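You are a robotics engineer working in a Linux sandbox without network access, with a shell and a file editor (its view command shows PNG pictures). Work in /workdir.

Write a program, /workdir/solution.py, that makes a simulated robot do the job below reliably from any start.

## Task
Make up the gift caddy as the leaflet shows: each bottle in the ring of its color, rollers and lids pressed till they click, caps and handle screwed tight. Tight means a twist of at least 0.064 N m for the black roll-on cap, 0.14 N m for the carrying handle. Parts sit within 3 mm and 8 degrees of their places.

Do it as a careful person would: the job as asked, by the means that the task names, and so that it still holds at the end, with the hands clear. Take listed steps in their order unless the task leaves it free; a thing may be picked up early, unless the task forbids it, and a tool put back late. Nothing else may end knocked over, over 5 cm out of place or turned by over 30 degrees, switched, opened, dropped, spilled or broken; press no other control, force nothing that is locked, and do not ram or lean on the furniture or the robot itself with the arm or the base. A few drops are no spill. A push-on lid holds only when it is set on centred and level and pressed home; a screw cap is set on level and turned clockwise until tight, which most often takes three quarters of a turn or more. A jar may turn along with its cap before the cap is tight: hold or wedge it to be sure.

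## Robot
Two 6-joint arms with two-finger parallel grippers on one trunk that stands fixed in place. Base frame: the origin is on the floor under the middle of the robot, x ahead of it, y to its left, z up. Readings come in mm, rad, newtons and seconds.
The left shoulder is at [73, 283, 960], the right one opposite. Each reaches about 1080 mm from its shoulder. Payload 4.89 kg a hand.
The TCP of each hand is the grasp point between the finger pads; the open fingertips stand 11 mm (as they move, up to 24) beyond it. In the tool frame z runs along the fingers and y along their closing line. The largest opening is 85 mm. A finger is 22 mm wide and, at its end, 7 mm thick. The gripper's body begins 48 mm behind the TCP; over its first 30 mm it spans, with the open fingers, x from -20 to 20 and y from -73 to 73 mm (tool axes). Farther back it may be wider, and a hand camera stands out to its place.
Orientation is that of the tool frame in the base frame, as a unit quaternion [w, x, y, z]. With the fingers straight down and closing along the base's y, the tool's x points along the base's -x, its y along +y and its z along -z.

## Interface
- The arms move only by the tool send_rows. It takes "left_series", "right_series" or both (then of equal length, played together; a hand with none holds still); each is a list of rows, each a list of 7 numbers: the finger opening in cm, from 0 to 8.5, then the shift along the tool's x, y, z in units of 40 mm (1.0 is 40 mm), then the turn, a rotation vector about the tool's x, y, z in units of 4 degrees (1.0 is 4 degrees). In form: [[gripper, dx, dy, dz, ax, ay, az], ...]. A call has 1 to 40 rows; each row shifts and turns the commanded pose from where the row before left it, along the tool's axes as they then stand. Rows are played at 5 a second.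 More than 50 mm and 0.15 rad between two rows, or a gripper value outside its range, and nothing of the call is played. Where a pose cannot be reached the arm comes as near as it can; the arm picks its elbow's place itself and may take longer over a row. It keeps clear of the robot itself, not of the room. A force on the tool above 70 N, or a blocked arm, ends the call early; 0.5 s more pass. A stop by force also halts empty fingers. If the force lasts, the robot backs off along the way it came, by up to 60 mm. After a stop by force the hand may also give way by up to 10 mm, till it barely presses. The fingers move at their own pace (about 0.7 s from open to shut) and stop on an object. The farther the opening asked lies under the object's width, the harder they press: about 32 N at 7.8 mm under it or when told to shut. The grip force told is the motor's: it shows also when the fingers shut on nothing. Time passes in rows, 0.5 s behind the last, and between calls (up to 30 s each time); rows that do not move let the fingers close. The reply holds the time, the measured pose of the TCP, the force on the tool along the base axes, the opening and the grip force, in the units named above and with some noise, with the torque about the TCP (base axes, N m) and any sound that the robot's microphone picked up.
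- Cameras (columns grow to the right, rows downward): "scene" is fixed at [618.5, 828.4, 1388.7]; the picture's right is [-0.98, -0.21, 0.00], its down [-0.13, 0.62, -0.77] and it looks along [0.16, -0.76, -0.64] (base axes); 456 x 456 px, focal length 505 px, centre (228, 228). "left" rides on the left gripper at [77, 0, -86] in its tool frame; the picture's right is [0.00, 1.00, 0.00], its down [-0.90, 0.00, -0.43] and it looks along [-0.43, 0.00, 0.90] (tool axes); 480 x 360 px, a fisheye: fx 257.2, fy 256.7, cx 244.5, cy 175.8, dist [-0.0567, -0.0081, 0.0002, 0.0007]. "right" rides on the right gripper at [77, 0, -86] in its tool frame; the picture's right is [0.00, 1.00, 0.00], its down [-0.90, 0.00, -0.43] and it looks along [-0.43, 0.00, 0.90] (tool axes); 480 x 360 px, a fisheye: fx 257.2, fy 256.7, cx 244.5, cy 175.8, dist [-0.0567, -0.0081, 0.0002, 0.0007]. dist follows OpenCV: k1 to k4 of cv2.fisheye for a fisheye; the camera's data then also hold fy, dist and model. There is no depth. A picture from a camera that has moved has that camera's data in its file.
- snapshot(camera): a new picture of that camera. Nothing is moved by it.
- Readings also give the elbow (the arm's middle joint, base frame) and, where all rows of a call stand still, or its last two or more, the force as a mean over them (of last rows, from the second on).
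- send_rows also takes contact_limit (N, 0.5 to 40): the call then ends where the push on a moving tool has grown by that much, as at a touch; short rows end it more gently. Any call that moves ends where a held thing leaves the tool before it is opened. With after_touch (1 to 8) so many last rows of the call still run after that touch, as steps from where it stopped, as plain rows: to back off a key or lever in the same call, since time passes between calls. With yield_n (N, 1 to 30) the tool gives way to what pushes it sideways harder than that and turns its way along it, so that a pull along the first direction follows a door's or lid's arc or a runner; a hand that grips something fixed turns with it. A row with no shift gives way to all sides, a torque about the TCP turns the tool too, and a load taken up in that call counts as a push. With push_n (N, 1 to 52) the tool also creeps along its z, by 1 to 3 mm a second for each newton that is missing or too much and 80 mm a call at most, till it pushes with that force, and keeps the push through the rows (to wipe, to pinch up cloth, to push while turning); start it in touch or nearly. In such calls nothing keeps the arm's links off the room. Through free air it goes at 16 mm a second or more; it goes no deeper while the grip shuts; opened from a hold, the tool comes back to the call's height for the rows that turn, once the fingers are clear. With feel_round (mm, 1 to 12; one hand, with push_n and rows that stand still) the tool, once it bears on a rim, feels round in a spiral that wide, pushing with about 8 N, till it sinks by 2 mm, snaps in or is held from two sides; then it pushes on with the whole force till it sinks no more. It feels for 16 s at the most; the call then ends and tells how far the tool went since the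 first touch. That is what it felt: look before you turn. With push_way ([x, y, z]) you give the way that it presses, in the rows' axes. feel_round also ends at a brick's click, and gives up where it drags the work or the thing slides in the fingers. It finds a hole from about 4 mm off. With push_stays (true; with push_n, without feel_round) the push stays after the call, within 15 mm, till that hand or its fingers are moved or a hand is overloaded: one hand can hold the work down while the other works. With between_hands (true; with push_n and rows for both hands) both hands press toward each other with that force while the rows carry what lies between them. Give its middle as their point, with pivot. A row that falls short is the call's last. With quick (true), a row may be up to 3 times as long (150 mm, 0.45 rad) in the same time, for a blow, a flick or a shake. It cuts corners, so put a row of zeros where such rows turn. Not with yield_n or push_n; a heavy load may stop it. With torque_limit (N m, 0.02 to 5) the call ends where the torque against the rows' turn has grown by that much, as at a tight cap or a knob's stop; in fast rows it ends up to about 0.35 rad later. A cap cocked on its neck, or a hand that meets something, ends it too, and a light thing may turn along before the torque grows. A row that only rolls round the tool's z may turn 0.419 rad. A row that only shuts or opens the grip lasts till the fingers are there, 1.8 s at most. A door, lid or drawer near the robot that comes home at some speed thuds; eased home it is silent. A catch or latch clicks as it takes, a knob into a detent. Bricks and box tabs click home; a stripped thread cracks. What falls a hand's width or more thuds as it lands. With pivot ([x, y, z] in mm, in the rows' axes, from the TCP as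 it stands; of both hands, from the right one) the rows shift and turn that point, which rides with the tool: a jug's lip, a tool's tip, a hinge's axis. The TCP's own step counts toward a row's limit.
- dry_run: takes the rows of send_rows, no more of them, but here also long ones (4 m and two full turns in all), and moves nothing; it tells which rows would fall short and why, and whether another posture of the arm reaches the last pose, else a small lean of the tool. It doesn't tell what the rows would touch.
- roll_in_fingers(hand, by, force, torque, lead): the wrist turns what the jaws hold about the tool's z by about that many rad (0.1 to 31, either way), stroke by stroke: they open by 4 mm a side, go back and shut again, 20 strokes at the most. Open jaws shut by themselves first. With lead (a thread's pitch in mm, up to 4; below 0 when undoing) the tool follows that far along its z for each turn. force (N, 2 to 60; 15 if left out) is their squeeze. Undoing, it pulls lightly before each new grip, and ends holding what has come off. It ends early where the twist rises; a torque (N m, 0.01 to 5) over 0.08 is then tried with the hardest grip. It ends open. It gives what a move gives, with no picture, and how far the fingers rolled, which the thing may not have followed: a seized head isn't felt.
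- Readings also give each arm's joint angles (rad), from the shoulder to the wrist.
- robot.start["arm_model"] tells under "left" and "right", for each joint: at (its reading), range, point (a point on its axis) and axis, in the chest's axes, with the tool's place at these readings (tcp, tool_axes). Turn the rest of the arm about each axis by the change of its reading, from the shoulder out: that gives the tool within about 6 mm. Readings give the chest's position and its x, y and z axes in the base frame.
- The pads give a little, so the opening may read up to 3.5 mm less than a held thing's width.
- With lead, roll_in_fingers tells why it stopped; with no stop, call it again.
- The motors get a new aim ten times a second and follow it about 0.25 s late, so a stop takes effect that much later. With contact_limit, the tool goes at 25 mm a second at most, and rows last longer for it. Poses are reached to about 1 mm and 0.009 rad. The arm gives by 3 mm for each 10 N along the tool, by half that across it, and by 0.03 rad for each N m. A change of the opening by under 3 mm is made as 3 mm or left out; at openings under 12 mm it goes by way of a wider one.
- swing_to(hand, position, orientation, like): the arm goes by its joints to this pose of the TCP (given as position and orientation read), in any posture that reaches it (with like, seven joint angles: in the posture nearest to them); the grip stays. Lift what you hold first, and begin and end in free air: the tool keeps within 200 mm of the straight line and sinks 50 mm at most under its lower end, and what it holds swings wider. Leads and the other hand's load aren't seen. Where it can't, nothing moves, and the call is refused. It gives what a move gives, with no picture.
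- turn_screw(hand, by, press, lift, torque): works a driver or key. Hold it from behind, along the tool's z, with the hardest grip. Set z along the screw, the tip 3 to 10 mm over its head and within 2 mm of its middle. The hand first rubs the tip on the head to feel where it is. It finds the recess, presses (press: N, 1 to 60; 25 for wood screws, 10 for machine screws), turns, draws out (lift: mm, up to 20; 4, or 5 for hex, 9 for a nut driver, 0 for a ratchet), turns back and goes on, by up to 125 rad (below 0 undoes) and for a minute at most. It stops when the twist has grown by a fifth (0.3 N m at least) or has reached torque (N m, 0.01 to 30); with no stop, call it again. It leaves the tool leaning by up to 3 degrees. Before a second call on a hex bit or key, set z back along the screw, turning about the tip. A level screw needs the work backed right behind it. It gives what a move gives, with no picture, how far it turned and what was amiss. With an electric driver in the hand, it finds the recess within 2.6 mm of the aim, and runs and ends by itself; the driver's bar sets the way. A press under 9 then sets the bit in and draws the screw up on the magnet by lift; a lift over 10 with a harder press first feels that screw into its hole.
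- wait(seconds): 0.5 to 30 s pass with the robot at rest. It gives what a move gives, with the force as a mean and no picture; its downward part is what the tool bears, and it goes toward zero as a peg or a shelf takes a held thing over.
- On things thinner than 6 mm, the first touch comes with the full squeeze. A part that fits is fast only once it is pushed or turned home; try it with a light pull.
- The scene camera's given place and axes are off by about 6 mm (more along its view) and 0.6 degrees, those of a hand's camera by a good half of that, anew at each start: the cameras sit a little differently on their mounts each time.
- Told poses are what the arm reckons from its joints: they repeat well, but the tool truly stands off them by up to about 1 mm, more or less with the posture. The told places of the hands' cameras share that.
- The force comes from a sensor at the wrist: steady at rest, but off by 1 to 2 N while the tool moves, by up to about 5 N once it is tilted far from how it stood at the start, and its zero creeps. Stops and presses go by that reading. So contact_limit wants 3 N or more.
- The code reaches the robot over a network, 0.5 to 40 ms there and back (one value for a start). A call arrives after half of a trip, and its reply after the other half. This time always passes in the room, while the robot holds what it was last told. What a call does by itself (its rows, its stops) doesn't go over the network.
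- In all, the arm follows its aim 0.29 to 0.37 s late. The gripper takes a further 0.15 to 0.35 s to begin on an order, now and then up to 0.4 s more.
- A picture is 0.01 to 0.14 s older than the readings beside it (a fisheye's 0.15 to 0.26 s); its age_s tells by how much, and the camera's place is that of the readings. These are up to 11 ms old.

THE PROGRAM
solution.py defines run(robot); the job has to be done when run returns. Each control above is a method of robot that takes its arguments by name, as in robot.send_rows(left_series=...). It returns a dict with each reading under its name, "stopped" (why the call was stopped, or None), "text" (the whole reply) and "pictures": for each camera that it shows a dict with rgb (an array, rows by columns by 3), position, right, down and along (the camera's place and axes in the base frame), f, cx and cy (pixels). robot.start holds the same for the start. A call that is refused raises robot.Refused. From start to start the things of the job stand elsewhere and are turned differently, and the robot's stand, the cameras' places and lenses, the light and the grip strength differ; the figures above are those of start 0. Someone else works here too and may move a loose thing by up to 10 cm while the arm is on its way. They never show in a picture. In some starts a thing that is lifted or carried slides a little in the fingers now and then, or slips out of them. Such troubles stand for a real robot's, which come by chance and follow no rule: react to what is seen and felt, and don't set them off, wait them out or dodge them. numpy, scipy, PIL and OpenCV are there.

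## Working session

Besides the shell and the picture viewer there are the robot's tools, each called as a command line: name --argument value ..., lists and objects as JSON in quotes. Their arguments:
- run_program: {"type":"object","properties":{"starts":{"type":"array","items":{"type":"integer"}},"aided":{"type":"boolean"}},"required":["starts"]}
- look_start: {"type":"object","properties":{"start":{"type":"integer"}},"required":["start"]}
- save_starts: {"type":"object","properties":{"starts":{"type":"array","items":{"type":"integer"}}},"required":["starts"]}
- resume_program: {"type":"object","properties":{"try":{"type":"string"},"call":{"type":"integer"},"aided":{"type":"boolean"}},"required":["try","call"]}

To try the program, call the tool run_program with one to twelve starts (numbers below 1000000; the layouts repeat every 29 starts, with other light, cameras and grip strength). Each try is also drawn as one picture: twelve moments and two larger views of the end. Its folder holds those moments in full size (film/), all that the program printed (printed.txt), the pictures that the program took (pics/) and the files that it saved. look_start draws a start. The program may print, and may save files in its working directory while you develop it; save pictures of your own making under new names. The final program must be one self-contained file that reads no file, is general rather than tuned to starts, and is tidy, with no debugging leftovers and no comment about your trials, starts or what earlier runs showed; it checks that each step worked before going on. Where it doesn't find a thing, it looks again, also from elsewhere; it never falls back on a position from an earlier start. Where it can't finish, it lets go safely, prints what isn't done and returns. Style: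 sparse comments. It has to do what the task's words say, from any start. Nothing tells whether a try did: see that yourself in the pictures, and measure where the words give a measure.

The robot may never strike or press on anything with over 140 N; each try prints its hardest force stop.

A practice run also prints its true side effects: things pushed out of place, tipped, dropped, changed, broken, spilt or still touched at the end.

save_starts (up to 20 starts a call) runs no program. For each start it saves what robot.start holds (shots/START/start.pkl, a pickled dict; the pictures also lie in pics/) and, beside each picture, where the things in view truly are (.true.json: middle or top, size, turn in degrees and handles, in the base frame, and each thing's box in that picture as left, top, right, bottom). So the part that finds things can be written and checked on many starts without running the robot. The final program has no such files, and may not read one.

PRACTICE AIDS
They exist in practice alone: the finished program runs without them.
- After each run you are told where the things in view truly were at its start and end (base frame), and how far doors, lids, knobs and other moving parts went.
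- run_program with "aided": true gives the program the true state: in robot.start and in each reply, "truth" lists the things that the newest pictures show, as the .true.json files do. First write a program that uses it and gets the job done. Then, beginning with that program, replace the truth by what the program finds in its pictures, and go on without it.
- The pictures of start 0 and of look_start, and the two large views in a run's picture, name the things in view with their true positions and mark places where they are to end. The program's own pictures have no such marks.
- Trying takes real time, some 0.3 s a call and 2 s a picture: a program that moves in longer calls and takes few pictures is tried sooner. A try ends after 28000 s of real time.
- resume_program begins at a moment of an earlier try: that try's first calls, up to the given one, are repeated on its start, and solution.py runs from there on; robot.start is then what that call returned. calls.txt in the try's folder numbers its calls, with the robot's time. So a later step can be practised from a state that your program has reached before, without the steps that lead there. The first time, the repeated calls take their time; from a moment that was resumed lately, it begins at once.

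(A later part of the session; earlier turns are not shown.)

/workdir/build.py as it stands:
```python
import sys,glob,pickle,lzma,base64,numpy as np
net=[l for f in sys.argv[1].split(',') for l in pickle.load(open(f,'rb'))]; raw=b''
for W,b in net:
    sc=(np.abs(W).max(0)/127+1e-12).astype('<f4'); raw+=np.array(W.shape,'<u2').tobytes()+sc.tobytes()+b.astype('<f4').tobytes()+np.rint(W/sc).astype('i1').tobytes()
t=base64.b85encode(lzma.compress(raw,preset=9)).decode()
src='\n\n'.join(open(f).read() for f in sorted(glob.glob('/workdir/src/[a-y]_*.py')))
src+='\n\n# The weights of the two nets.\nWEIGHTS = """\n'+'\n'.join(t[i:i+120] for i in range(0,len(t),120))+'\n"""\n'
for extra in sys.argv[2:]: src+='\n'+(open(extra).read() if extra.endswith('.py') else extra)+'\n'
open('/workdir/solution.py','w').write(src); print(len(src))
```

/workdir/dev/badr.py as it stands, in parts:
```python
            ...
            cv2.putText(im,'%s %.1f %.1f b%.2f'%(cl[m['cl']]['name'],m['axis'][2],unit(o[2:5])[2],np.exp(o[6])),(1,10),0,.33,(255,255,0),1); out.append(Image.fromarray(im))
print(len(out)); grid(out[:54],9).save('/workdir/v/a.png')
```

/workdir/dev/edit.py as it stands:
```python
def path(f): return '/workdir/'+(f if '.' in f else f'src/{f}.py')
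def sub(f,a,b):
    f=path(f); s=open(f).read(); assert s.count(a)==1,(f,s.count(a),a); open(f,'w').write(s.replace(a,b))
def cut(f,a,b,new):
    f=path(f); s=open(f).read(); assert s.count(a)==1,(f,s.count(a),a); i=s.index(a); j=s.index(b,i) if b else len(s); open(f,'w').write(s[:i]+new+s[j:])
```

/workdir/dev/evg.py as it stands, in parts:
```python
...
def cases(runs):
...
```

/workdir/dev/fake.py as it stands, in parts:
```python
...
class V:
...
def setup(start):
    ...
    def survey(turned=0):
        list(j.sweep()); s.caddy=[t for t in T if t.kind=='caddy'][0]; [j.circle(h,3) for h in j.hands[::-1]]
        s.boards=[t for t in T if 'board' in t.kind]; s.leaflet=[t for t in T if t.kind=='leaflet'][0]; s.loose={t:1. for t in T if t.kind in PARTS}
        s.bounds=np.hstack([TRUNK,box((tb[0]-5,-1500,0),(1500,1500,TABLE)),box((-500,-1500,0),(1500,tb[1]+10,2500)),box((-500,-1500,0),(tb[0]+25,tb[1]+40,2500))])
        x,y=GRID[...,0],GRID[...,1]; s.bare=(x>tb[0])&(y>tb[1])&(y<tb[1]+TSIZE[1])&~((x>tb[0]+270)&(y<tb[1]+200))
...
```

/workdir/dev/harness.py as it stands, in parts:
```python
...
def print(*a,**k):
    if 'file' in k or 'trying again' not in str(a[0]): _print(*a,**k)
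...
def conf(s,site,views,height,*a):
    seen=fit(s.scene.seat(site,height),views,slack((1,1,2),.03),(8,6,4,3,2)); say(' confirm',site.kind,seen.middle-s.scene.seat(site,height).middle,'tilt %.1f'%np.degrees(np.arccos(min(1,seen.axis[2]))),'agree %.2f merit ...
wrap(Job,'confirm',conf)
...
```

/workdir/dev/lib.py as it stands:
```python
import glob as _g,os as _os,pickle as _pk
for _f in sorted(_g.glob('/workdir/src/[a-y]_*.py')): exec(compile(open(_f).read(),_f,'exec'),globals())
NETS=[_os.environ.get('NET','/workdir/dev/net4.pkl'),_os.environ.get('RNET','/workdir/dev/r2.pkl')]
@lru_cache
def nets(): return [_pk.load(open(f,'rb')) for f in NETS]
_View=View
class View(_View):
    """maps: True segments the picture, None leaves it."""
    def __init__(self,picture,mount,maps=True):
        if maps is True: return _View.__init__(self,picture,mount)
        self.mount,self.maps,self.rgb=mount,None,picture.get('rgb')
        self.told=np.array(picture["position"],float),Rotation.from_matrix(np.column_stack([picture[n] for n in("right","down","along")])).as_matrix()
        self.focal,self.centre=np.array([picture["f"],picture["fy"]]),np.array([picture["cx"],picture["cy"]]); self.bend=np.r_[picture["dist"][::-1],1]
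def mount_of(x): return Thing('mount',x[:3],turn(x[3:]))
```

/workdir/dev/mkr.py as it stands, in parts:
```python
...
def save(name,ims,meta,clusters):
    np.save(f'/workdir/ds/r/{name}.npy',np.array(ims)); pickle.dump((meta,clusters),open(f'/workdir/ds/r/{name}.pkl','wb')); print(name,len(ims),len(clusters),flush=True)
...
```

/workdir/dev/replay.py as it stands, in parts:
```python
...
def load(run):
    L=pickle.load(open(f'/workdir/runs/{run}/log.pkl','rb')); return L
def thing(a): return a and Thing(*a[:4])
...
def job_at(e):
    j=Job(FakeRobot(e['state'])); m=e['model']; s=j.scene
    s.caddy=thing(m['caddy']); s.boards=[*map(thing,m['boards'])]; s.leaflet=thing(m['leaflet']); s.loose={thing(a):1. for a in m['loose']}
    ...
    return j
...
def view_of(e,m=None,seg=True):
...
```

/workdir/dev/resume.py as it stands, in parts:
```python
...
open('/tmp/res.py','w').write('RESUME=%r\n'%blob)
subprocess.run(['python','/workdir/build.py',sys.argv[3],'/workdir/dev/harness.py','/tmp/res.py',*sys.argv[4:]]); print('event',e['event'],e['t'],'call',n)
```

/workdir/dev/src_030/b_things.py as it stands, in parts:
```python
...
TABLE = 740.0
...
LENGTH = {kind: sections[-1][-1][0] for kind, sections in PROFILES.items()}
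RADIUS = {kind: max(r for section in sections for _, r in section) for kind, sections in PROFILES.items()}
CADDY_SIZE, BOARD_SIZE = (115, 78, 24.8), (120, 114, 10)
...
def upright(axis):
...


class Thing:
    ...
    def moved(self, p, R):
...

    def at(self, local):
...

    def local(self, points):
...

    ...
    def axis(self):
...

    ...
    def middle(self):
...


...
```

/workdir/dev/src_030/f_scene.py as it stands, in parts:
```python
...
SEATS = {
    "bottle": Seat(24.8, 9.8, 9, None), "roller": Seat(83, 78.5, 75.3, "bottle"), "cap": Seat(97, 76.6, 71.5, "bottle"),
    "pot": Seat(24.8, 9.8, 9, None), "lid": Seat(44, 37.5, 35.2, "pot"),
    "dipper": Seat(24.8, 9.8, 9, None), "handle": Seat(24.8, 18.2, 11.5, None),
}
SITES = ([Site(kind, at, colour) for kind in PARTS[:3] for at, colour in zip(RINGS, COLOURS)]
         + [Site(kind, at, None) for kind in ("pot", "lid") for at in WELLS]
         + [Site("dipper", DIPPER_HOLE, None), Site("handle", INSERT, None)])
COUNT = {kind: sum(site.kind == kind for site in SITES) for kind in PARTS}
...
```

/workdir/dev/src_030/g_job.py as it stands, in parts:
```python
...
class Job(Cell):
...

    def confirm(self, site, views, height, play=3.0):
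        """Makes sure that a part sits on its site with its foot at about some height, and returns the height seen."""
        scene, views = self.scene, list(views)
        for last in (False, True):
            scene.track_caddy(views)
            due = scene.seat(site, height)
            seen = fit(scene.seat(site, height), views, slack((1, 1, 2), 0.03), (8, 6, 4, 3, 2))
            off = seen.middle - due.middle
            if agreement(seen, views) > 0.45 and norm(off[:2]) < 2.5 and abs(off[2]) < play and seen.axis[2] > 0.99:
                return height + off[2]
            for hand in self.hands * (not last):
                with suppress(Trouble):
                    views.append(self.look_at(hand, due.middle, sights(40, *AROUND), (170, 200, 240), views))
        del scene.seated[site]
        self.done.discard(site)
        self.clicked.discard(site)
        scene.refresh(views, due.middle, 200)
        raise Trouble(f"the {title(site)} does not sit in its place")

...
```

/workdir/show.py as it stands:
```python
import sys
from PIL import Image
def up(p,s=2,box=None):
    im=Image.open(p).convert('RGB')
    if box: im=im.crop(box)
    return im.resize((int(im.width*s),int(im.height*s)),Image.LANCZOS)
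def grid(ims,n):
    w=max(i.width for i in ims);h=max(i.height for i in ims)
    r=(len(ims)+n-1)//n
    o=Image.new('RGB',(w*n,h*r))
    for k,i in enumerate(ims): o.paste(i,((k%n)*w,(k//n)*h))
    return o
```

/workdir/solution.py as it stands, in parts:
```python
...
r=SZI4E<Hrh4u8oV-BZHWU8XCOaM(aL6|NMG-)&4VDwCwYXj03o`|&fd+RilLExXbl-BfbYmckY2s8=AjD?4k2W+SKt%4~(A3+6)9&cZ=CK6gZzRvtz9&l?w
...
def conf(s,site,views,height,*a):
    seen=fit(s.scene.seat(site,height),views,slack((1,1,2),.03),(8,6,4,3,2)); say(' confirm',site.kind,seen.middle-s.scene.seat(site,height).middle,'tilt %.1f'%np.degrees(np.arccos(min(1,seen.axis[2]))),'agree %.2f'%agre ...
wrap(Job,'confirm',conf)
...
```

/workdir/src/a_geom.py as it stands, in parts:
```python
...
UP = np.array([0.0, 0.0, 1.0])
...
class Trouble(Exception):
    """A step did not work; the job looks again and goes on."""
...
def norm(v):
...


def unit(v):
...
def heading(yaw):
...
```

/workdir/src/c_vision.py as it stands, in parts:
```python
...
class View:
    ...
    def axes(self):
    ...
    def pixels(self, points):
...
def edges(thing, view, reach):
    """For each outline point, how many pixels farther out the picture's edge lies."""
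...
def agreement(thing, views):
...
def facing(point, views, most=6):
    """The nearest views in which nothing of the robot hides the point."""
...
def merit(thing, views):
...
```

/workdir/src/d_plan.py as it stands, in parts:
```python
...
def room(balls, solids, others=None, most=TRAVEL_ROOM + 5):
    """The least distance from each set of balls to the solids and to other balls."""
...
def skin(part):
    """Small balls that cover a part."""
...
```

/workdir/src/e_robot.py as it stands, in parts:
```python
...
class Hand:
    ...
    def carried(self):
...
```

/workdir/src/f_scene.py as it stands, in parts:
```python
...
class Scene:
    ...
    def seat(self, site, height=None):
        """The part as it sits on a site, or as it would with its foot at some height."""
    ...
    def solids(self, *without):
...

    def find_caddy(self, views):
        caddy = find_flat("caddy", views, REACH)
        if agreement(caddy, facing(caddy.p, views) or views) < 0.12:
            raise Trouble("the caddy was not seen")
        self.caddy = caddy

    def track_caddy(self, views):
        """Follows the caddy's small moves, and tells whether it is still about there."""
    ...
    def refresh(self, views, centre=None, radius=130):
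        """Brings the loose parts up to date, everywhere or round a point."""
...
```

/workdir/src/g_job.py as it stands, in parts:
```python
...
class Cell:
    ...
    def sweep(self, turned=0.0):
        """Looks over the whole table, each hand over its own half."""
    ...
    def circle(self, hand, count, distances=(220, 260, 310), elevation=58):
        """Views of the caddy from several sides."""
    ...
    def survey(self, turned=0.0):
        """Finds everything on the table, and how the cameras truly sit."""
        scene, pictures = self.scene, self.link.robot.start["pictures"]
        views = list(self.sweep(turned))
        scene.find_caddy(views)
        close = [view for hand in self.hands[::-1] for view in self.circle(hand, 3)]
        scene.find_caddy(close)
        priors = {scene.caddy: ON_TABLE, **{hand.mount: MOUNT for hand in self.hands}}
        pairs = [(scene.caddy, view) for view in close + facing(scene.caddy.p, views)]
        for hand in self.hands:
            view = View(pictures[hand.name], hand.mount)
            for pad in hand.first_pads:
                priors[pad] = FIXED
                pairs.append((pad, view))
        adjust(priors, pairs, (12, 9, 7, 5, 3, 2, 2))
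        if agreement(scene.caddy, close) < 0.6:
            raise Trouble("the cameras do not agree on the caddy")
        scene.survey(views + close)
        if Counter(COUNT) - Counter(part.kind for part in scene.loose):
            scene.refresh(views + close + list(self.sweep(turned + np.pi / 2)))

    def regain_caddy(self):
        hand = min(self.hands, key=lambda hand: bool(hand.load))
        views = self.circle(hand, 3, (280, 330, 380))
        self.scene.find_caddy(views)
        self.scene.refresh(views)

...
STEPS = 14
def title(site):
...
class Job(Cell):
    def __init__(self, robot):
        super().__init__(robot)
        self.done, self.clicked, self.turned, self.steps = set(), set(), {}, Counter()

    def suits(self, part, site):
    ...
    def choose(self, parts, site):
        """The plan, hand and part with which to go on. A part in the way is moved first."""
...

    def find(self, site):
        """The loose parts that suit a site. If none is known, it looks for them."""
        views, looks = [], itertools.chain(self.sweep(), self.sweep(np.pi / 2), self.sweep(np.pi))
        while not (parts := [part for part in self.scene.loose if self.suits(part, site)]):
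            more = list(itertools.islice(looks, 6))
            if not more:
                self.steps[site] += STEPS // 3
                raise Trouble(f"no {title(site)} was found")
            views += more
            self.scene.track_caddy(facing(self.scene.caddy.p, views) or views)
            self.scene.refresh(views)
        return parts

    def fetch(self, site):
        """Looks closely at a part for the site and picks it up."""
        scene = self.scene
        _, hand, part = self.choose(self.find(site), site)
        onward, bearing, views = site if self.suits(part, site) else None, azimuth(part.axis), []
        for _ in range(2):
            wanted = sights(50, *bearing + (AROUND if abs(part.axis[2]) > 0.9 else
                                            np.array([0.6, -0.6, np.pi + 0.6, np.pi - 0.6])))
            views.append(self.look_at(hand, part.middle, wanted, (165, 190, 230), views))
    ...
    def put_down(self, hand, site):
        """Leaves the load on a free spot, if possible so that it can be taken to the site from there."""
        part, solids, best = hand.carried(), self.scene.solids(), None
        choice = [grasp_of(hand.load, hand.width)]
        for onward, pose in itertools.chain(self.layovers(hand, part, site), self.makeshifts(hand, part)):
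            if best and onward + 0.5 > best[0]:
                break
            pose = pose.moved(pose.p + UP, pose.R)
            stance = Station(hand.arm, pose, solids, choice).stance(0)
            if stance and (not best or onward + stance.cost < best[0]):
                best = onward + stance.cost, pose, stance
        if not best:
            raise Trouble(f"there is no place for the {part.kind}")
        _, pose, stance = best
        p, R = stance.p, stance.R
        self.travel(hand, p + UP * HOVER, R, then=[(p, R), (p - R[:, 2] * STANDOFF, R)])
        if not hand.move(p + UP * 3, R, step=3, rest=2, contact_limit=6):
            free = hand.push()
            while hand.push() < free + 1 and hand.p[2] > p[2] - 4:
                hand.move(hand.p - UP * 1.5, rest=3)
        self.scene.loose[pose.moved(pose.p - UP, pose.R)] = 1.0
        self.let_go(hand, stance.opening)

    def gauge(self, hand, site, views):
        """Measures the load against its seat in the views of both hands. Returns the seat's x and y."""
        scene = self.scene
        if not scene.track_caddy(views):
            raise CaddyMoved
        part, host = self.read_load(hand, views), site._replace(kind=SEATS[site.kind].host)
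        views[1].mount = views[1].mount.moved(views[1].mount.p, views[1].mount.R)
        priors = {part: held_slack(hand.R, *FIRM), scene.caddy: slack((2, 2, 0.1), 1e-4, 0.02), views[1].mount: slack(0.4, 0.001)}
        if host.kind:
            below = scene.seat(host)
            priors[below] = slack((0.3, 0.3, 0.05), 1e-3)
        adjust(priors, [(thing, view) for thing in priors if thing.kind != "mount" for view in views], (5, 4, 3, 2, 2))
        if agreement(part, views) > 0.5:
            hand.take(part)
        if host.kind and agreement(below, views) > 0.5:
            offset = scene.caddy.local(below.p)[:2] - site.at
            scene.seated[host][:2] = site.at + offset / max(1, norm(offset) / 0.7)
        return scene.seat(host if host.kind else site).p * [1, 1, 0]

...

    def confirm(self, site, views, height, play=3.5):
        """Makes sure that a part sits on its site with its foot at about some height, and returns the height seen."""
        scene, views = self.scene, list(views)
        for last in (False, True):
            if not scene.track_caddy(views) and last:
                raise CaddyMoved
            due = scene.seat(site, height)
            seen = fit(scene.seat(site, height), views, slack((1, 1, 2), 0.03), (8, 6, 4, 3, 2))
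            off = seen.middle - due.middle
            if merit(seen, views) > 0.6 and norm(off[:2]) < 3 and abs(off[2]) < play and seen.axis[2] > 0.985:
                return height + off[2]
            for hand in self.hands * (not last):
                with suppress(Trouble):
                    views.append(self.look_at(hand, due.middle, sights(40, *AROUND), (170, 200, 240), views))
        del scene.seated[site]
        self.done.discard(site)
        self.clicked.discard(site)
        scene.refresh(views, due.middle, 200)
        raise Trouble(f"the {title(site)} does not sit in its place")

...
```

```bash
cd /workdir/dev; export OPENBLAS_NUM_THREADS=1; cat > e1.py <<'E'
from edit import *
sub('g_job','''            scene.track_caddy(views)
            due = scene.seat(site, height)''','''            if not scene.track_caddy(views) and last:
                raise CaddyMoved
            due = scene.seat(site, height)''')
sub('g_job','''agreement(seen, views) > 0.45 and norm(off[:2]) < 2.5 and abs(off[2]) < play and seen.axis[2] > 0.99:''','''merit(seen, views) > 0.6 and norm(off[:2]) < 3 and abs(off[2]) < play and seen.axis[2] > 0.985:''')
sub('g_job','height, play=3.0','height, play=3.5')
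sub('dev/harness.py',"""'agree %.2f'%agreement(seen,views))""","""'agree %.2f merit %.2f'%(agreement(seen,views),merit(seen,views)))""")
E
grep -c "merit(seen, views) > 0.6" ../src/g_job.py; python e1.py; cat fake.py; tail -1 t5.log
```

```text
0
# kinematic dry run of the whole job on the clean layouts
import os,sys,time,pickle,traceback,lib
from lib import *
from label import TSIZE
from replay import START
class Fake:
    class Refused(Exception): pass
    def __init__(s):
        s.start=dict(START); s.st={k:v for k,v in START.items() if k!='pictures'}; s.n=0; s.t=0; s.held={h:0 for h in HANDS}; s.f=0
    def send_rows(s,left_series=None,right_series=None,**k):
        h='left' if left_series else 'right'; rows=left_series or right_series; assert len(rows)<=40
        p=np.array(s.st[h+'_position']); R=Rotation.from_quat(s.st[h+'_orientation'],scalar_first=True).as_matrix()
        names=[f.name for f in traceback.extract_stack()]
        for r in rows:
            q=3 if k.get('quick') else 1
            assert norm(np.array(r[1:4]))*40<=50*q and norm(np.array(r[4:]))*rad(4)<=.15*q,(r,names)
            p=p+R@np.array(r[1:4])*40; R=R@turn(np.array(r[4:])*rad(4))
        w=rows[-1][0]*10; hand=JOB.hands[h=='right']
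        m=hand.arm.joints(p,R)[1]
        if m<-.02: print('   margin',round(float(m),2),h,names[-6:-1])
        if 'grip' in names: s.held[h]=w+8 if w<s.st[h+'_gripper_width']-4 and not s.held[h] else 0
        heard=''
        if names[-5]=='press' and len(rows)<=5: s.f+=5; heard='snap'*(s.f==15); p=np.array(s.st[h+'_position'])-UP*(s.f<15)*2; hand.p=p
        else: s.f=0
        s.st.update({h+'_position':p,h+'_orientation':Rotation.from_matrix(R).as_quat(scalar_first=True),h+'_gripper_width':s.held[h] or w,h+'_grasp_force':35*bool(s.held[h]),h+'_mean force':[0,0,s.f],
          h+'_torque':[0,0,.3*('stroke' in names and 'grip' not in names and JOB.turned[CUR[0]]>(1 if CUR[0].kind=='handle' or any(h.busy for h in JOB.hands) else 13))],h+'_force':[0,0,0],'stopped':None,'heard':heard})
        s.n+=1; s.t+=len(rows)*.2+.5; return s.st
class V:
    def __init__(s,h): s.eye=h.p+h.R@CAMERA_AT
Hand.look=lambda s:V(s)
lib.fit=lambda t,*a,**k:t; lib.support=lambda *a:(10,10); lib.rested=lambda t,v:t
Scene.refresh=lambda *a:None; Scene.examine=lambda s,p,v:p; Scene.track_caddy=lambda *a:True
Job.read_load=lambda *a:None; Job.confirm=lambda s,site,*a:SEATS[site.kind].home; Job.gauge=lambda s,h,site,v:s.scene.seat(site).p*[1,1,0]
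def setup(start):
    global JOB
    F=pickle.load(open(f'/workdir/dev/fits/{start}.pkl','rb')); T=[Thing(*a) for a in F['things']]; tb=F['table']
    JOB=j=Job(Fake()); s=j.scene
    def survey(turned=0):
        list(j.sweep()); s.caddy=[t for t in T if t.kind=='caddy'][0]; [j.circle(h,3) for h in j.hands[::-1]]
        s.boards=[t for t in T if 'board' in t.kind]; s.leaflet=[t for t in T if t.kind=='leaflet'][0]; s.loose={t:1. for t in T if t.kind in PARTS}
        s.bounds=np.hstack([TRUNK,box((tb[0]-5,-1500,0),(1500,1500,TABLE)),box((-500,-1500,0),(1500,tb[1]+10,2500)),box((-500,-1500,0),(tb[0]+25,tb[1]+40,2500))])
        x,y=GRID[...,0],GRID[...,1]; s.bare=(x>tb[0])&(y>tb[1])&(y<tb[1]+TSIZE[1])&~((x>tb[0]+270)&(y<tb[1]+200))
    j.survey=survey; return j
_pd=Job.put_down; PD=[]
def pd(s,h,site):
    PD.append(h.load.kind[0]); _pd(s,h,site)
    if os.environ.get('V'): t=list(s.scene.loose)[-1]; print('put',h.name,t.kind,t.colour,t.middle.round(),t.axis.round(1))
_sp=Job.screw_plan; SP=[]
def sp(s,site): r=_sp(s,site); SP.append('%.1f%s'%(r[1].first-r[1].last,'W'*(not r[2] and site.kind=='cap'))); return r
Job.screw_plan=sp
Job.put_down=pd
_rc=Job.recover; TR=[]
def rc(s,t): TR.append((title(CUR[0]),str(t),[f.name for f in traceback.extract_tb(t.__traceback__)][2:])); [s.withdraw(h) for h in s.hands]
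Job.recover=rc
_ad=Job.advance; CUR=[None]
def ad(s,site): CUR[0]=site; return _ad(s,site)
Job.advance=ad
_dt=lib.detour; DT=[]
def dt(*a):
    r=_dt(*a); DT.append(bool(r))
    if os.environ.get('V'): print([f.name for f in traceback.extract_stack()][3:-2],r and len(r),a[0].round(1),a[1].round(1))
    return r
lib.detour=dt
if __name__=='__main__':
    for st in sys.argv[1:]:
        t=time.time(); PD.clear(); SP.clear(); TR.clear(); DT.clear(); j=setup(int(st)); j.work(); j.finish()
        print(st,'calls',j.link.robot.n,'sim %.0f cpu %.0f'%(j.link.robot.t,time.time()-t),'layovers',''.join(PD),'strokes',*SP,'detours',sum(DT),len(DT)-sum(DT),flush=True)
        for k,c in Counter(map(str,TR)).items(): print('    ',c,k)
9720 0.40 88 230 148 163 104 405 270 87 48 202 73 202 96 90 116 105 79 127 157
```

```bash
cd /workdir/dev; export OPENBLAS_NUM_THREADS=1; grep -c "merit(seen, views) > 0.6" ../src/g_job.py; cat > tpd.py <<'E'
# put_down in the states where it failed
import sys,time
from replay import *
for run in sorted(os.listdir('/workdir/runs')):
    if not run.startswith('030'): continue
    L=load(run); E=[e for e in L if e['event']=='trouble' and 'no place for' in e['text']]
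    if not E: continue
    j=job_at(E[0]); h=[h for h in j.hands if h.load][0]
    class Stop(Exception): pass
    def tr(hand,p,R,**k): raise Stop(p,R)
    j.travel=tr; t=time.time()
    try: j.put_down(h,None)
    except Stop as s: p,R=s.args; print(run,h.load.kind,'load',h.load.p.round(1),h.load.axis.round(2),'axis',(R@h.load.axis).round(2),'tool',R[:,2].round(2),p.round(),'%.1fs'%(time.time()-t))
    except Trouble as s: print(run,h.load.kind,s,h.load.p.round(1),h.load.axis.round(2),h.width,'%.1fs'%(time.time()-t))
E
python tpd.py; timeout 200 python fake.py 58 59 2>&1 | cut -c1-250
```

```text
1
030_start101 dipper load [-8.6 -0.1 81.8] [ 0.13  0.   -0.99] axis [-0.68  0.68  0.26] tool [ 0.63 -0.68 -0.38] [ 655. -544.  809.] 0.2s
030_start102 dipper load [ 4.8 -0.9 73. ] [ 0.04  0.02 -1.  ] axis [-0.97  0.    0.26] tool [ 0.95  0.01 -0.3 ] [655. -58. 812.] 0.2s
030_start103 roller load [ 1.3 -0.  16.2] [ 0.65 -0.    0.76] axis [-0.87  0.   -0.5 ] tool [-0.33  0.   -0.94] [816. 290. 820.] 0.8s
030_start104 dipper load [-2.  -0.2 81.2] [ 0.05  0.   -1.  ] axis [-0.87  0.    0.5 ] tool [ 0.84  0.   -0.54] [ 719. -210.  837.] 0.4s
030_start105 roller load [10.5  0.  22.7] [-0.59 -0.   -0.8 ] axis [0.5  0.   0.87] tool [ 0.11 -0.   -0.99] [ 792. -150.  818.] 0.6s
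030_start106 roller load [ 6.6 -9.1 19.3] [-0.43  0.89 -0.18] axis [0.   0.97 0.26] tool [-0.03  0.08 -1.  ] [653. -71. 807.] 0.3s
030_start107 dipper load [-2.3  0.1 82.2] [-0.02 -0.   -1.  ] axis [-0.97 -0.    0.26] tool [ 0.96  0.01 -0.27] [ 725. -261.  820.] 0.2s
030_start108 dipper load [18.   0.2 61.8] [-0.14 -0.   -0.99] axis [0.   0.87 0.5 ] tool [ 0.   -0.79 -0.62] [ 730. -499.  809.] 0.3s
030_start109 roller load [-18.   -0.   30.2] [ 0.87 -0.   -0.5 ] axis [0. 0. 1.] tool [-0.22  0.84 -0.5 ] [ 654. -187.  812.] 0.1s
030_start110 roller load [16.7 -0.  31.4] [-0.84  0.   -0.54] axis [-0.  0.  1.] tool [ 0.81 -0.22 -0.54] [633. 125. 812.] 0.1s
030_start112 roller load [14.3 -0.  31.6] [-0.76  0.   -0.65] axis [-0.  0.  1.] tool [ 0.76  0.   -0.65] [785. 230. 822.] 0.1s
The caddy is made up.
58 calls 548 sim 1175 cpu 33 layovers r strokes 2.1 2.1 0.8 1.2 5.2 detours 2 0
The caddy is made up.
59 calls 596 sim 1291 cpu 69 layovers bbrr strokes 5.2 2.1 2.1 1.6 5.2 detours 9 0
```

```bash
cd /workdir/dev; export OPENBLAS_NUM_THREADS=1; cat > e1.py <<'E'
from edit import *
sub('g_job','''        if Counter(COUNT) - Counter(part.kind for part in scene.loose):
            scene.refresh(views + close + list(self.sweep(turned + np.pi / 2)))
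''','')
sub('g_job','''    def regain_caddy(self):''','''    def search(self, found, *turns):
        """Sweeps the table from one side after another till something is found, and returns that."""
        views, looks = [], itertools.chain(*map(self.sweep, turns))
        while not found() and (more := list(itertools.islice(looks, 6))):
            views += more
            self.scene.track_caddy(facing(self.scene.caddy.p, views) or views)
            self.scene.refresh(views)
        return found()

    def regain_caddy(self):''')
cut('g_job','    def find(self, site):','    def fetch(','''    def find(self, site):
        """The loose parts that suit a site. Whatever has gone missing is looked for first, as it may be in the way."""
        scene = self.scene
        self.search(lambda: scene.missing() <= self.unfound, np.pi / 2, 0)
        self.unfound = scene.missing()
        parts = self.search(lambda: [part for part in scene.loose if self.suits(part, site)], np.pi, -np.pi / 2, 0.7)
        if not parts:
            self.steps[site] += STEPS // 3
            raise Trouble(f"no {title(site)} was found")
        return parts

''')
sub('g_job','''        self.done, self.clicked, self.turned, self.steps = set(), set(), {}, Counter()
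''','''        self.done, self.clicked, self.turned, self.steps, self.unfound = set(), set(), {}, Counter(), 0
''')
sub('f_scene','''    def find_caddy(self, views):''','''    def missing(self):
        """How many parts are known neither on the table nor in the caddy."""
        return (Counter(COUNT) - Counter(thing.kind for thing in [*self.loose, *self.seated])).total()

    def find_caddy(self, views):''')
E
python e1.py; cat evg.py; grep -n "def sweep" -A12 ../src/g_job.py; tail -1 t5.log
```

```text
# caches the views of each first insertion try; then scores gauge against the truth
import sys,lib,copy
from replay import *
from slips import carries
from label import pose_of
def cases(runs):
    out=[]
    for run in runs:
        L=load(run); looks(run,L); cur=None
        for i,e in enumerate(L):
            if e['event']=='pick': cur=dict(run=run,hand=e['hand'],nom=None,steps=[],t=e['t'],final=None); out.append(cur)
            if e['event']=='look' and cur and cur['nom'] is None and e['model']['loads'][cur['hand']]: cur['nom']=thing(e['model']['loads'][cur['hand']])
            if e['event']=='gauge' and len(cur['steps'])<2:
                two=[x for x in L[:i] if x['event']=='look'][-2:]; cur['site']=Site(*e['site']); cur['steps'].append(two)
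            if e['event']=='let_go' and cur and cur['steps'] and cur['final'] is None: cur['final']=next((x['truth'] for x in L[i:] if x['event']=='look'),None)
    return [c for c in out if len(c['steps'])==2]
def true_of(truth,kind,c,far=30):
    T=[t for t in truth or () if t['name'].endswith(kind) and norm(t['centre']-c)<far]; return min(T,key=lambda t:norm(t['centre']-c)) if T else None
def score(c):
    j=job_at(c['steps'][0][0]); h=j.hands[c['hand']=='right']; h.load=c['nom']; site=c['site']; R=pose_of(c['steps'][0][0]['state'],c['hand'])[1]
    for two,V in zip(c['steps'],c['views']):
        j.link.readings.update(two[1]['state']); h.sync(); V=[copy.copy(v) for v in V]
        try: target=j.gauge(h,site,V)
        except Trouble: return None
    part=h.carried(); truth=two[0]['truth']+two[1]['truth']; t=true_of(truth,site.kind,part.middle); host=SEATS[site.kind].host
    base=true_of(truth,host,j.scene.seat(site._replace(kind=host)).middle,8) if host else true_of(c['final'],site.kind,j.scene.seat(site).middle,8)
    moved=norm(h.load.middle-c['nom'].middle); swung=np.degrees(np.arccos(np.clip(h.load.axis@c['nom'].axis,-1,1)))
    tl=np.degrees(np.arccos(np.clip(part.axis[2],-1,1)))
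    if not t or not base: return [np.nan]*4+[moved,swung,agreement(part,V[:1]),agreement(part,V[1:])]
    e=(part.middle-t['centre'])-np.r_[(target-base['centre'])[:2],0]; y=unit(R[:,1]*[1,1,0])
    return [e@np.cross(y,UP),e@y,e[2],tl-t['tilt'],moved,swung,agreement(part,V[:1]),agreement(part,V[1:])]
def report(C,verbose=True):
    rows={}
    for c in C:
        r=score(c)
        if r is None: verbose and print(c['run'][9:],'%.0f'%c['t'],'caddy lost'); continue
        if verbose and (np.hypot(*r[:2])>1.7 or abs(r[2])>2.5 or abs(r[3])>4 or r[4]>2.5 or r[5]>3): print(c['run'][9:],'%.0f'%c['t'],c['site'].kind,np.round(r,1).tolist())
        if not abs(r[3])>10: rows.setdefault(c['site'].kind,[]).append(r)
    for k,r in rows.items():
        r=np.array(r); print('  %-7s'%k,np.isfinite(r[:,0]).sum(),'rms',np.sqrt(np.nanmean(np.minimum(r[:,:4]**2,9),0)).round(2),'mean',np.nanmean(r[:,:3],0).round(2),'moved',np.median(r[:,4:],0).round(2),flush=True)
def get(pats):
    C=cases([r for r in sorted(os.listdir('/workdir/runs')) if any(a in r for a in pats) and os.path.exists(f'/workdir/runs/{r}/log.pkl')])
    for c in C: c['views']=[[view_of(e) for e in two] for two in c['steps']]
    return C
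if __name__=='__main__':
    import warnings; warnings.simplefilter('ignore')
    C=get(sys.argv[1].split(',')); report(C)
    for code in sys.argv[2:]: print(code); exec(code,vars(lib)); report(C,False)
73:    def sweep(self, turned=0.0):
74-        """Looks over the whole table, each hand over its own half."""
75-        for hand in self.hands:
76-            side = SIDE[hand.name]
77-            for x, y, bearing in ((700, 420, -150), (830, 440, -100), (950, 350, 180), (930, 150, 150),
78-                                  (820, 240, 100), (700, 180, 160)):
79-                try:
80-                    yield self.look_at(hand, np.array([x, side * y, TABLE + 15]),
81-                                       sights(62, side * rad(bearing) + turned), (230, 270, 320))
82-                except Trouble:
83-                    continue
84-
85-    def circle(self, hand, count, distances=(220, 260, 310), elevation=58):
9720 0.40 88 230 148 163 104 405 270 87 48 202 73 202 96 90 116 105 79 127 157
```

```bash
cd /workdir/dev; export OPENBLAS_NUM_THREADS=1; cat > sl.py <<'E'
# where slipped parts landed
import sys
from replay import *
for run in sorted(os.listdir('/workdir/runs')):
    if not any(a in run for a in sys.argv[1:]) or not os.path.exists(f'/workdir/runs/{run}/log.pkl'): continue
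    L=load(run)
    for i,e in enumerate(L):
        if e['event']=='trouble' and 'slipped' in e['text']:
            pk=[x for x in L[:i] if x['event']=='pick'][-1]; h=pk['hand']; part=thing(pk['part']); at=np.array(e['state'][h+'_position']); c=thing(e['model']['caddy'])
            known=[thing(a).middle for a in e['model']['loose'] if a[0]==part.kind]+[c.at([*v[:2],v[2]+LENGTH[part.kind]/2]) for k,v in e['model']['seated'].items() if k[0]==part.kind]
            new=[t for x in L[i:i+14] if x['event']=='look' for t in x['truth'] or [] if t['name'].endswith(part.kind) and all(norm(t['centre']-k)>6 for k in known)]
            print(run,'%.0f'%e['t'],'+%.0f'%(e['t']-pk['t']),part.kind,'from',part.middle.round(),'hand',at.round(),'->',new and (new[-1]['centre'],new[-1].get('tilt'),'caddy frame',c.local(np.array(new[-1]['centre'])).round()))
E
python sl.py 02 03 01 2>&1 | cut -c1-220
```

```text
Traceback (most recent call last):
  File "/workdir/dev/sl.py", line 8, in <module>
    if e['event']=='trouble' and 'slipped' in e['text']:
       ~^^^^^^^^^
KeyError: 'event'
```

```bash
cd /workdir/dev; export OPENBLAS_NUM_THREADS=1; python sl.py 024_ 025_ 026_ 030_ 2>&1 | cut -c1-220; ls ../runs | cut -c1-3 | uniq -c | tail -14 | tr '\n' ' '
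```

```text
024_start90 1410 +10 pot from [ 808. -230.  767.] hand [ 808. -230.  834.] -> ([808.0, -232.0, 767.0], 0, 'caddy frame', array([-156., -242.,   26.]))
024_start92 3293 +9 pot from [ 720. -500.  757.] hand [ 715. -499.  809.] -> ([715.0, -500.0, 797.0], 0, 'caddy frame', array([-177.,  403.,   57.]))
024_start92 3819 +15 pot from [ 720. -260.  767.] hand [ 720. -260.  812.] -> ([720.0, -260.0, 767.0], 0, 'caddy frame', array([-52., 198.,  27.]))
024_start92 5417 +8 handle from [1061. -390.  753.] hand [1004. -389.  800.] -> []
024_start95 284 +10 bottle from [719. 490. 753.] hand [718. 509. 802.] -> ([893.0, -20.0, 827.0], 0, 'caddy frame', array([83., 44., 87.]))
024_start97 314 +10 bottle from [819. 469. 777.] hand [819. 469. 838.] -> ([779.0, 81.0, 828.0], 0, 'caddy frame', array([-28.,  45.,  88.]))
024_start97 712 +20 roller from [790. 143. 748.] hand [800. 397. 878.] -> ([834.0, 308.0, 758.0], 90, 'caddy frame', array([103., 239.,  18.]))
024_start97 2144 +9 handle from [1038. -266.  752.] hand [1018. -281.  802.] -> []
024_start98 2436 +12 handle from [ 789. -251.  762.] hand [ 905. -350.  917.] -> []
030_start101 195 +14 bottle from [982. 147. 753.] hand [991. 194. 872.] -> ([977.0, 150.0, 792.0], 90, 'caddy frame', array([254., 153.,  53.]))
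030_start101 1532 +10 cap from [821. 368. 755.] hand [820. 368. 811.] -> ([821.0, 368.0, 795.0], 0, 'caddy frame', array([126., 386.,  56.]))
030_start101 1916 +16 lid from [ 784. -242.  756.] hand [ 781. -220.  893.] -> []
030_start102 1307 +100 roller from [640. 230. 748.] hand [882. -51. 831.] -> ([997.0, 4.0, 748.0], 90, 'caddy frame', array([-68., 156.,   8.]))
030_start106 419 +14 roller from [839. 198. 749.] hand [836.  60. 936.] -> ([912.0, -99.0, 748.0], 90, 'caddy frame', array([-208.,  137.,    8.]))
030_start109 131 +9 bottle from [762. 450. 753.] hand [774. 450. 798.] -> ([760.0, 453.0, 793.0], 90, 'caddy frame', array([-340.,  372.,   53.]))
     12 017       1 018       1 019       1 020       1 021       1 022       2 023      12 024       1 025       1 026       1 027       1 028       1 029      12 030 
```

```bash
cd /workdir/dev; cat > drop.py <<'E'
# how often a part that lies somewhere at random can be fetched
import sys,time,fake
from fake import *
rng=np.random.default_rng(int(sys.argv[1])); out=Counter()
for n in range(int(sys.argv[2])):
    st=int(rng.integers(58,86)); j=setup(st); s=j.scene; j.sweep=lambda *a:[]; j.circle=lambda *a:[]; j.survey()
    k=int(rng.integers(len(SITES))); site=SITES[k]
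    for o in SITES[:k]:
        p=[t for t in s.loose if t.kind==o.kind]; del s.loose[p[rng.integers(len(p))]]; s.seated[o]=np.r_[o.at,SEATS[o.kind].home]
    p=[t for t in s.loose if t.kind==site.kind]; part=p[rng.integers(len(p))]; del s.loose[part]; part.colour=site.colour
    for _ in range(200):
        f=rng.random()**2*.8; xy=part.middle[:2]*(1-f)+s.caddy.p[:2]*f+rng.normal(0,50,2)
        lev=TABLE+10*any((abs(b.local(np.r_[xy,TABLE]))[:2]<BOARD_SIZE[:2]).all() for b in s.boards)
        ax=heading(rng.random()*7) if site.kind not in('pot','lid') else UP
        t=part.moved(np.r_[xy,lev+(RADIUS[site.kind] if ax[2]==0 else LENGTH[site.kind]/2)]-ax*LENGTH[site.kind]/2,upright(ax))
        if xy[0]>600 and room(skin(t)+[0,0,1.5,0],s.solids()[2:])>-.5: break
    s.loose[t]=1.; t0=time.time()
    try: j.choose([t],site); out[site.kind,'ok']+=1
    except Trouble as e:
        out[site.kind,'no']+=1; print(st,site.kind,t.middle.round(),t.axis.round(1),'caddy',s.caddy.local(t.middle).round(),'room %.0f'%room(skin(t)+[0,0,1.5,0],s.solids(t)[2:][s.solids(t)[2:]['p'][:,2]+s.solids(t)[2:]['extent'][:,2]>lev+3]),'%.0fs'%(time.time()-t0),flush=True)
print(sorted(out.items()))
E
sleep 570; tail -1 t5.log
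```

```text
13430 0.60 76 208 128 140 88 357 225 77 40 188 65 177 85 78 100 93 73 114 138
```

```bash
sleep 575; tail -1 /workdir/dev/t5.log
```

```text
15614 0.70 71 189 116 127 83 303 204 70 36 174 59 169 78 72 94 87 68 102 126
```

```bash
sleep 575; tail -1 /workdir/dev/t5.log
```

```text
20060 0.90 61 166 92 107 66 252 160 60 29 157 50 140 66 60 81 76 62 89 106
```

```bash
for i in $(seq 57); do pgrep -f "train.py net5" >/dev/null || break; sleep 10; done; tail -3 /workdir/dev/t5.log
```

```text
17819 0.80 66 177 103 116 71 274 178 65 32 167 55 150 74 66 86 82 66 95 116
20060 0.90 61 166 92 107 66 252 160 60 29 157 50 140 66 60 81 76 62 89 106
22380 57 156 87 95 60 231 141 56 26 151 46 131 63 55 75 72 63 84 99
```

```bash
cd /workdir/dev; export OPENBLAS_NUM_THREADS=1; sed -i 's#/workdir/dev/net4.pkl#/workdir/dev/net5.pkl#' lib.py; (timeout 400 python drop.py 1 120 > drop.out 2>&1 &); timeout 500 python evg.py 030_ 2>&1 | cut -c1-200; cat drop.out
```

```text
101 121 bottle [0.0, 0.6, 3.0, 0.2, 0.2, 0.0, 0.2, 0.4]
101 356 bottle [0.4, -0.4, 0.3, -0.0, 2.6, 0.0, 0.7, 0.7]
101 608 roller [1.8, 0.0, -2.5, -2.7, 0.2, 0.1, 0.9, 0.6]
101 680 roller [0.8, 0.7, 1.8, -148.9, 2.2, 0.0, 0.3, 0.7]
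101 996 roller [-0.7, -0.9, 0.5, -1.7, 2.7, 0.2, 0.9, 0.8]
101 1987 lid [nan, nan, nan, nan, 2.9, 0.1, 0.7, 0.5]
102 155 bottle [-1.2, 1.4, 0.4, 0.3, 0.3, 0.0, 0.5, 0.7]
102 460 bottle [-0.0, 0.1, 1.8, -179.5, 0.0, 0.0, 0.3, 0.3]
102 940 roller [1.4, 0.5, -0.0, -154.9, 0.0, 0.0, 0.0, 0.6]
104 552 roller [0.7, 1.4, 0.2, 3.1, 1.2, 19.3, 0.9, 0.1]
104 688 roller [1.0, 1.1, 0.5, -9.3, 0.9, 19.5, 0.8, 0.8]
104 1148 roller [-0.1, -0.1, 1.3, 5.8, 0.1, 0.1, 0.8, 0.3]
104 1205 cap [0.2, 2.1, -0.0, -0.6, 0.5, 0.0, 0.7, 0.5]
104 1980 lid [nan, nan, nan, nan, 3.6, 0.0, 0.8, 0.1]
105 360 roller [-1.0, -0.2, -0.6, -6.7, 0.8, 0.1, 0.9, 0.7]
105 432 roller [0.7, 0.4, -0.4, -9.6, 0.5, 0.1, 0.8, 0.3]
106 444 roller [0.1, 1.5, -0.1, -20.5, 1.5, 0.5, 0.8, 0.8]
106 548 roller [0.5, -0.2, -0.8, -1.5, 1.1, 24.5, 0.8, 0.8]
107 128 bottle [-0.9, -1.1, 2.8, 0.5, 2.8, 0.2, 0.5, 0.5]
107 280 bottle [1.8, -0.2, 0.4, 0.1, 1.1, 0.0, 0.6, 0.6]
107 458 roller [1.1, -1.6, 1.5, 0.9, 0.5, 23.0, 0.8, 0.8]
108 170 bottle [2.1, 0.1, 0.9, 0.1, 0.3, 0.1, 0.7, 0.5]
108 286 roller [0.5, -0.1, 0.2, -9.7, 0.5, 0.0, 0.8, 0.2]
108 442 roller [1.9, 0.0, -0.8, -0.2, 0.4, 0.1, 0.9, 0.3]
108 623 roller [0.7, 0.3, -1.3, -3.2, 3.0, 174.8, 0.8, 0.0]
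108 856 roller [12.4, -1.1, -10.4, -9.6, 14.9, 0.2, 0.8, 0.0]
108 1688 roller [-0.4, 0.1, -1.1, -132.7, 0.0, 0.0, 0.0, 0.0]
108 2517 cap [0.5, 0.1, -0.9, -1.0, 1.0, 3.4, 0.8, 0.3]
109 563 roller [1.5, -1.1, 1.0, -18.9, 2.7, 136.2, 0.8, 0.4]
109 689 roller [0.4, -0.1, 5.4, -142.9, 0.0, 0.0, 0.0, 0.1]
110 249 bottle [-0.3, -0.0, -0.0, 0.5, 2.6, 0.1, 0.5, 0.5]
110 572 roller [5.1, -0.4, 0.2, -8.4, 3.5, 20.7, 0.8, 0.0]
111 795 roller [-2.1, -0.3, 0.8, 0.0, 0.3, 0.0, 0.9, 0.9]
111 982 roller [2.6, -0.2, 2.0, -145.6, 0.5, 0.0, 0.7, 0.7]
111 2058 lid [nan, nan, nan, nan, 3.1, 0.0, 0.6, 0.5]
  bottle  47 rms [0.82 0.69 0.86 0.41] mean [0.02 0.08 0.45] moved [0.5  0.05 0.55 0.62]
  roller  39 rms [1.09 0.74 0.99 1.87] mean [ 0.43 -0.01 -0.24] moved [0.64 0.07 0.84 0.77]
  cap     17 rms [0.76 0.81 0.66 0.45] mean [ 0.25  0.38 -0.4 ] moved [0.25 0.02 0.63 0.48]
  pot     18 rms [0.65 0.77 0.59 0.48] mean [-0.09  0.21 -0.18] moved [0.32 0.05 0.92 0.52]
  lid     0 rms [nan nan nan nan] mean [nan nan nan] moved [0.17 0.04 0.56 0.48]
  dipper  1 rms [0.91 0.91 0.54 0.29] mean [ 0.91 -0.91  0.54] moved [0.2  0.03 0.62 0.4 ]
  handle  0 rms [nan nan nan nan] mean [nan nan nan] moved [0.   0.   0.35 0.55]
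```

```bash
cd /workdir/dev; export OPENBLAS_NUM_THREADS=1; cat > evh.py <<'E'
# the gauge views of some carries (start@time of pick), with the nominal load's outline: green found, red not
import sys
from evg import *
from show import grid
ims=[]
for a in sys.argv[1:]:
    s,t=a.split('@'); run=[r for r in os.listdir('/workdir/runs') if r.endswith('start'+s)][-1]
    c=min(cases([run]),key=lambda c:abs(c['t']-float(t))); two=c['steps'][0]; j=job_at(two[0]); h=j.hands[c['hand']=='right']; h.load=c['nom']; j.link.readings.update(two[1]['state']); part=h.carried()
    for e in two:
        v=view_of(e); size=300; span=LENGTH[part.kind]/2+RADIUS[part.kind]+5; m=part.middle
        z=unit(m-v.eye); x=unit(np.cross(v.axes[:,1],z)); y=np.cross(z,x); g=(np.arange(size)+.5-size/2)*2*span/size; d=norm(m-v.eye)
        uv=v.pixels(m+g[None,:,None]*x+g[:,None,None]*y).astype(np.float32); b=cv2.remap(v.rgb,uv,None,cv2.INTER_CUBIC)
        for n,col in((part.kind,(255,255,0)),('face',(0,255,255)),('colour',(255,0,255))):
            k=cv2.remap(v.maps[n],uv/2-.25,None,cv2.INTER_LINEAR)>127; cv2.drawContours(b,cv2.findContours(k.astype(np.uint8),cv2.RETR_LIST,cv2.CHAIN_APPROX_NONE)[0],-1,col,1)
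        E=edges(part,v,3); Q=E.points-v.eye; u=np.c_[Q@x,Q@y]/(Q@z)[:,None]*d*size/2/span+size/2-.5
        for q,f,mi,hid in zip(np.rint(u).astype(int),E.found,E.miss,E.hidden): cv2.circle(b,tuple(map(int,q)),2,(90,90,255) if hid else (0,255,0) if f and abs(mi)<1.5 else (255,0,0),-1)
        cv2.putText(b,'%s %.2f'%(a,agreement(part,[v])),(2,12),0,.45,(255,255,255),1); ims.append(Image.fromarray(b))
grid(ims,4).save('/workdir/v/a.png')
E
python evh.py 107@128 110@249 104@1980 111@2058 104@1205 101@2118; cat drop.out
```

```text
[(('bottle', 'ok'), 12), (('cap', 'ok'), 19), (('dipper', 'ok'), 5), (('handle', 'ok'), 10), (('lid', 'ok'), 19), (('pot', 'ok'), 28), (('roller', 'ok'), 27)]
```

View /workdir/v/a.png

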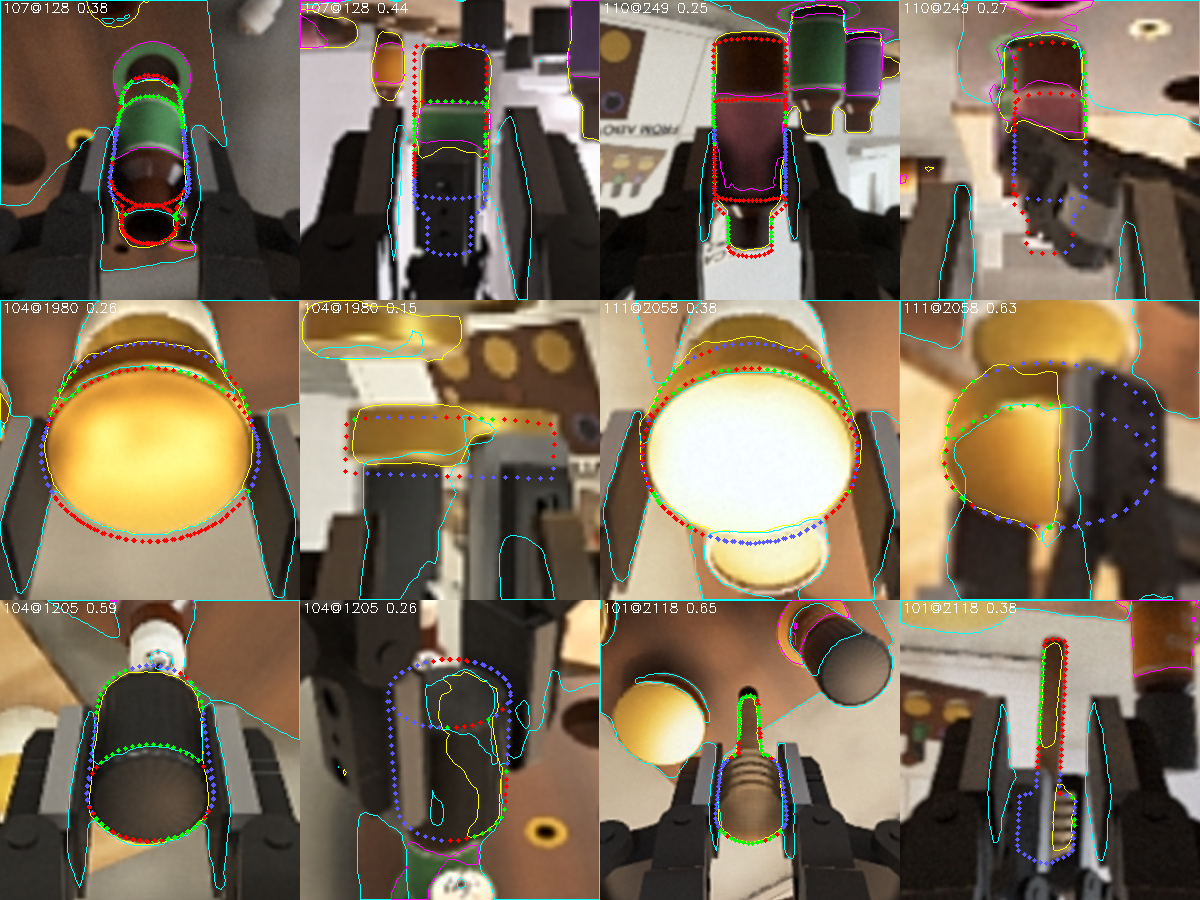

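```bash
cd /workdir; python build.py dev/net5.pkl,dev/r2.pkl dev/harness.py; ls -la solution.py; cp -r src dev/src_031; cd dev; export OPENBLAS_NUM_THREADS=1; cat mkr.py | head -30; ls ../ds/r | head -3; (nohup python trainr.py r3.pkl 3000 0.012 r2.pkl 2 > tr3.log 2>&1 &)
```

```text
534149
-rw-r--r-- 1 agent agent 534149 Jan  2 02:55 solution.py
# rectified crops of rollers: python mkr.py a | run...
import sys
from review import load_fit,undump
from replay import *
from label import pose_of
N,MM=84,.65
def crop(rgb,v,c):
    F=upright(unit(c-v.eye)); g=(np.arange(N)+.5-N/2)*MM
    uv=v.pixels(c+g[None,:,None]*F[:,0]+g[:,None,None]*F[:,1]).astype(np.float32)
    return cv2.remap(rgb,uv,None,cv2.INTER_CUBIC),F
def usable(v,c):
    u=v.pixels(c); return norm(c-v.eye)<400 and 12<u[0]<468 and 10<u[1]<350 and norm(u-v.centre)<240 and dot(unit(c-v.eye),v.axes[:,2])>.3
def save(name,ims,meta,clusters):
    np.save(f'/workdir/ds/r/{name}.npy',np.array(ims)); pickle.dump((meta,clusters),open(f'/workdir/ds/r/{name}.pkl','wb')); print(name,len(ims),len(clusters),flush=True)
if sys.argv[1]=='a':
    ims=[];meta=[];cl=[]
    for s in range(58,86):
        E,V,F,T=load_fit(s)
        for t in T:
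            if t.kind!='roller': continue
            cl.append(dict(axis=t.axis,hand=None,name=f'a{s}'))
            for e,v in zip(E,V):
                if usable(v,t.middle): im,Fr=crop(e['rgb'],v,t.middle); ims.append(im); meta.append(dict(cl=len(cl)-1,F=Fr,R=np.eye(3),d=norm(t.middle-v.eye),own=False))
    save('a',ims,meta,cl)
for run in sys.argv[1:]*(sys.argv[1]!='a'):
    L=load(run); E=looks(run,L); lay=int(run.split('start')[1])%29; sv=[e for e in L if e['event']=='survey']
    if not sv: continue
    clean=[t for t in undump(pickle.load(open(f'/workdir/dev/fits/{58+lay}.pkl','rb'))['things']) if t.kind=='roller'] if lay<28 else []
    g=0
    for e in L: g+=e['event']=='pick'; e['grasp']=g
024_start100.npy
024_start100.pkl
024_start89.npy
```

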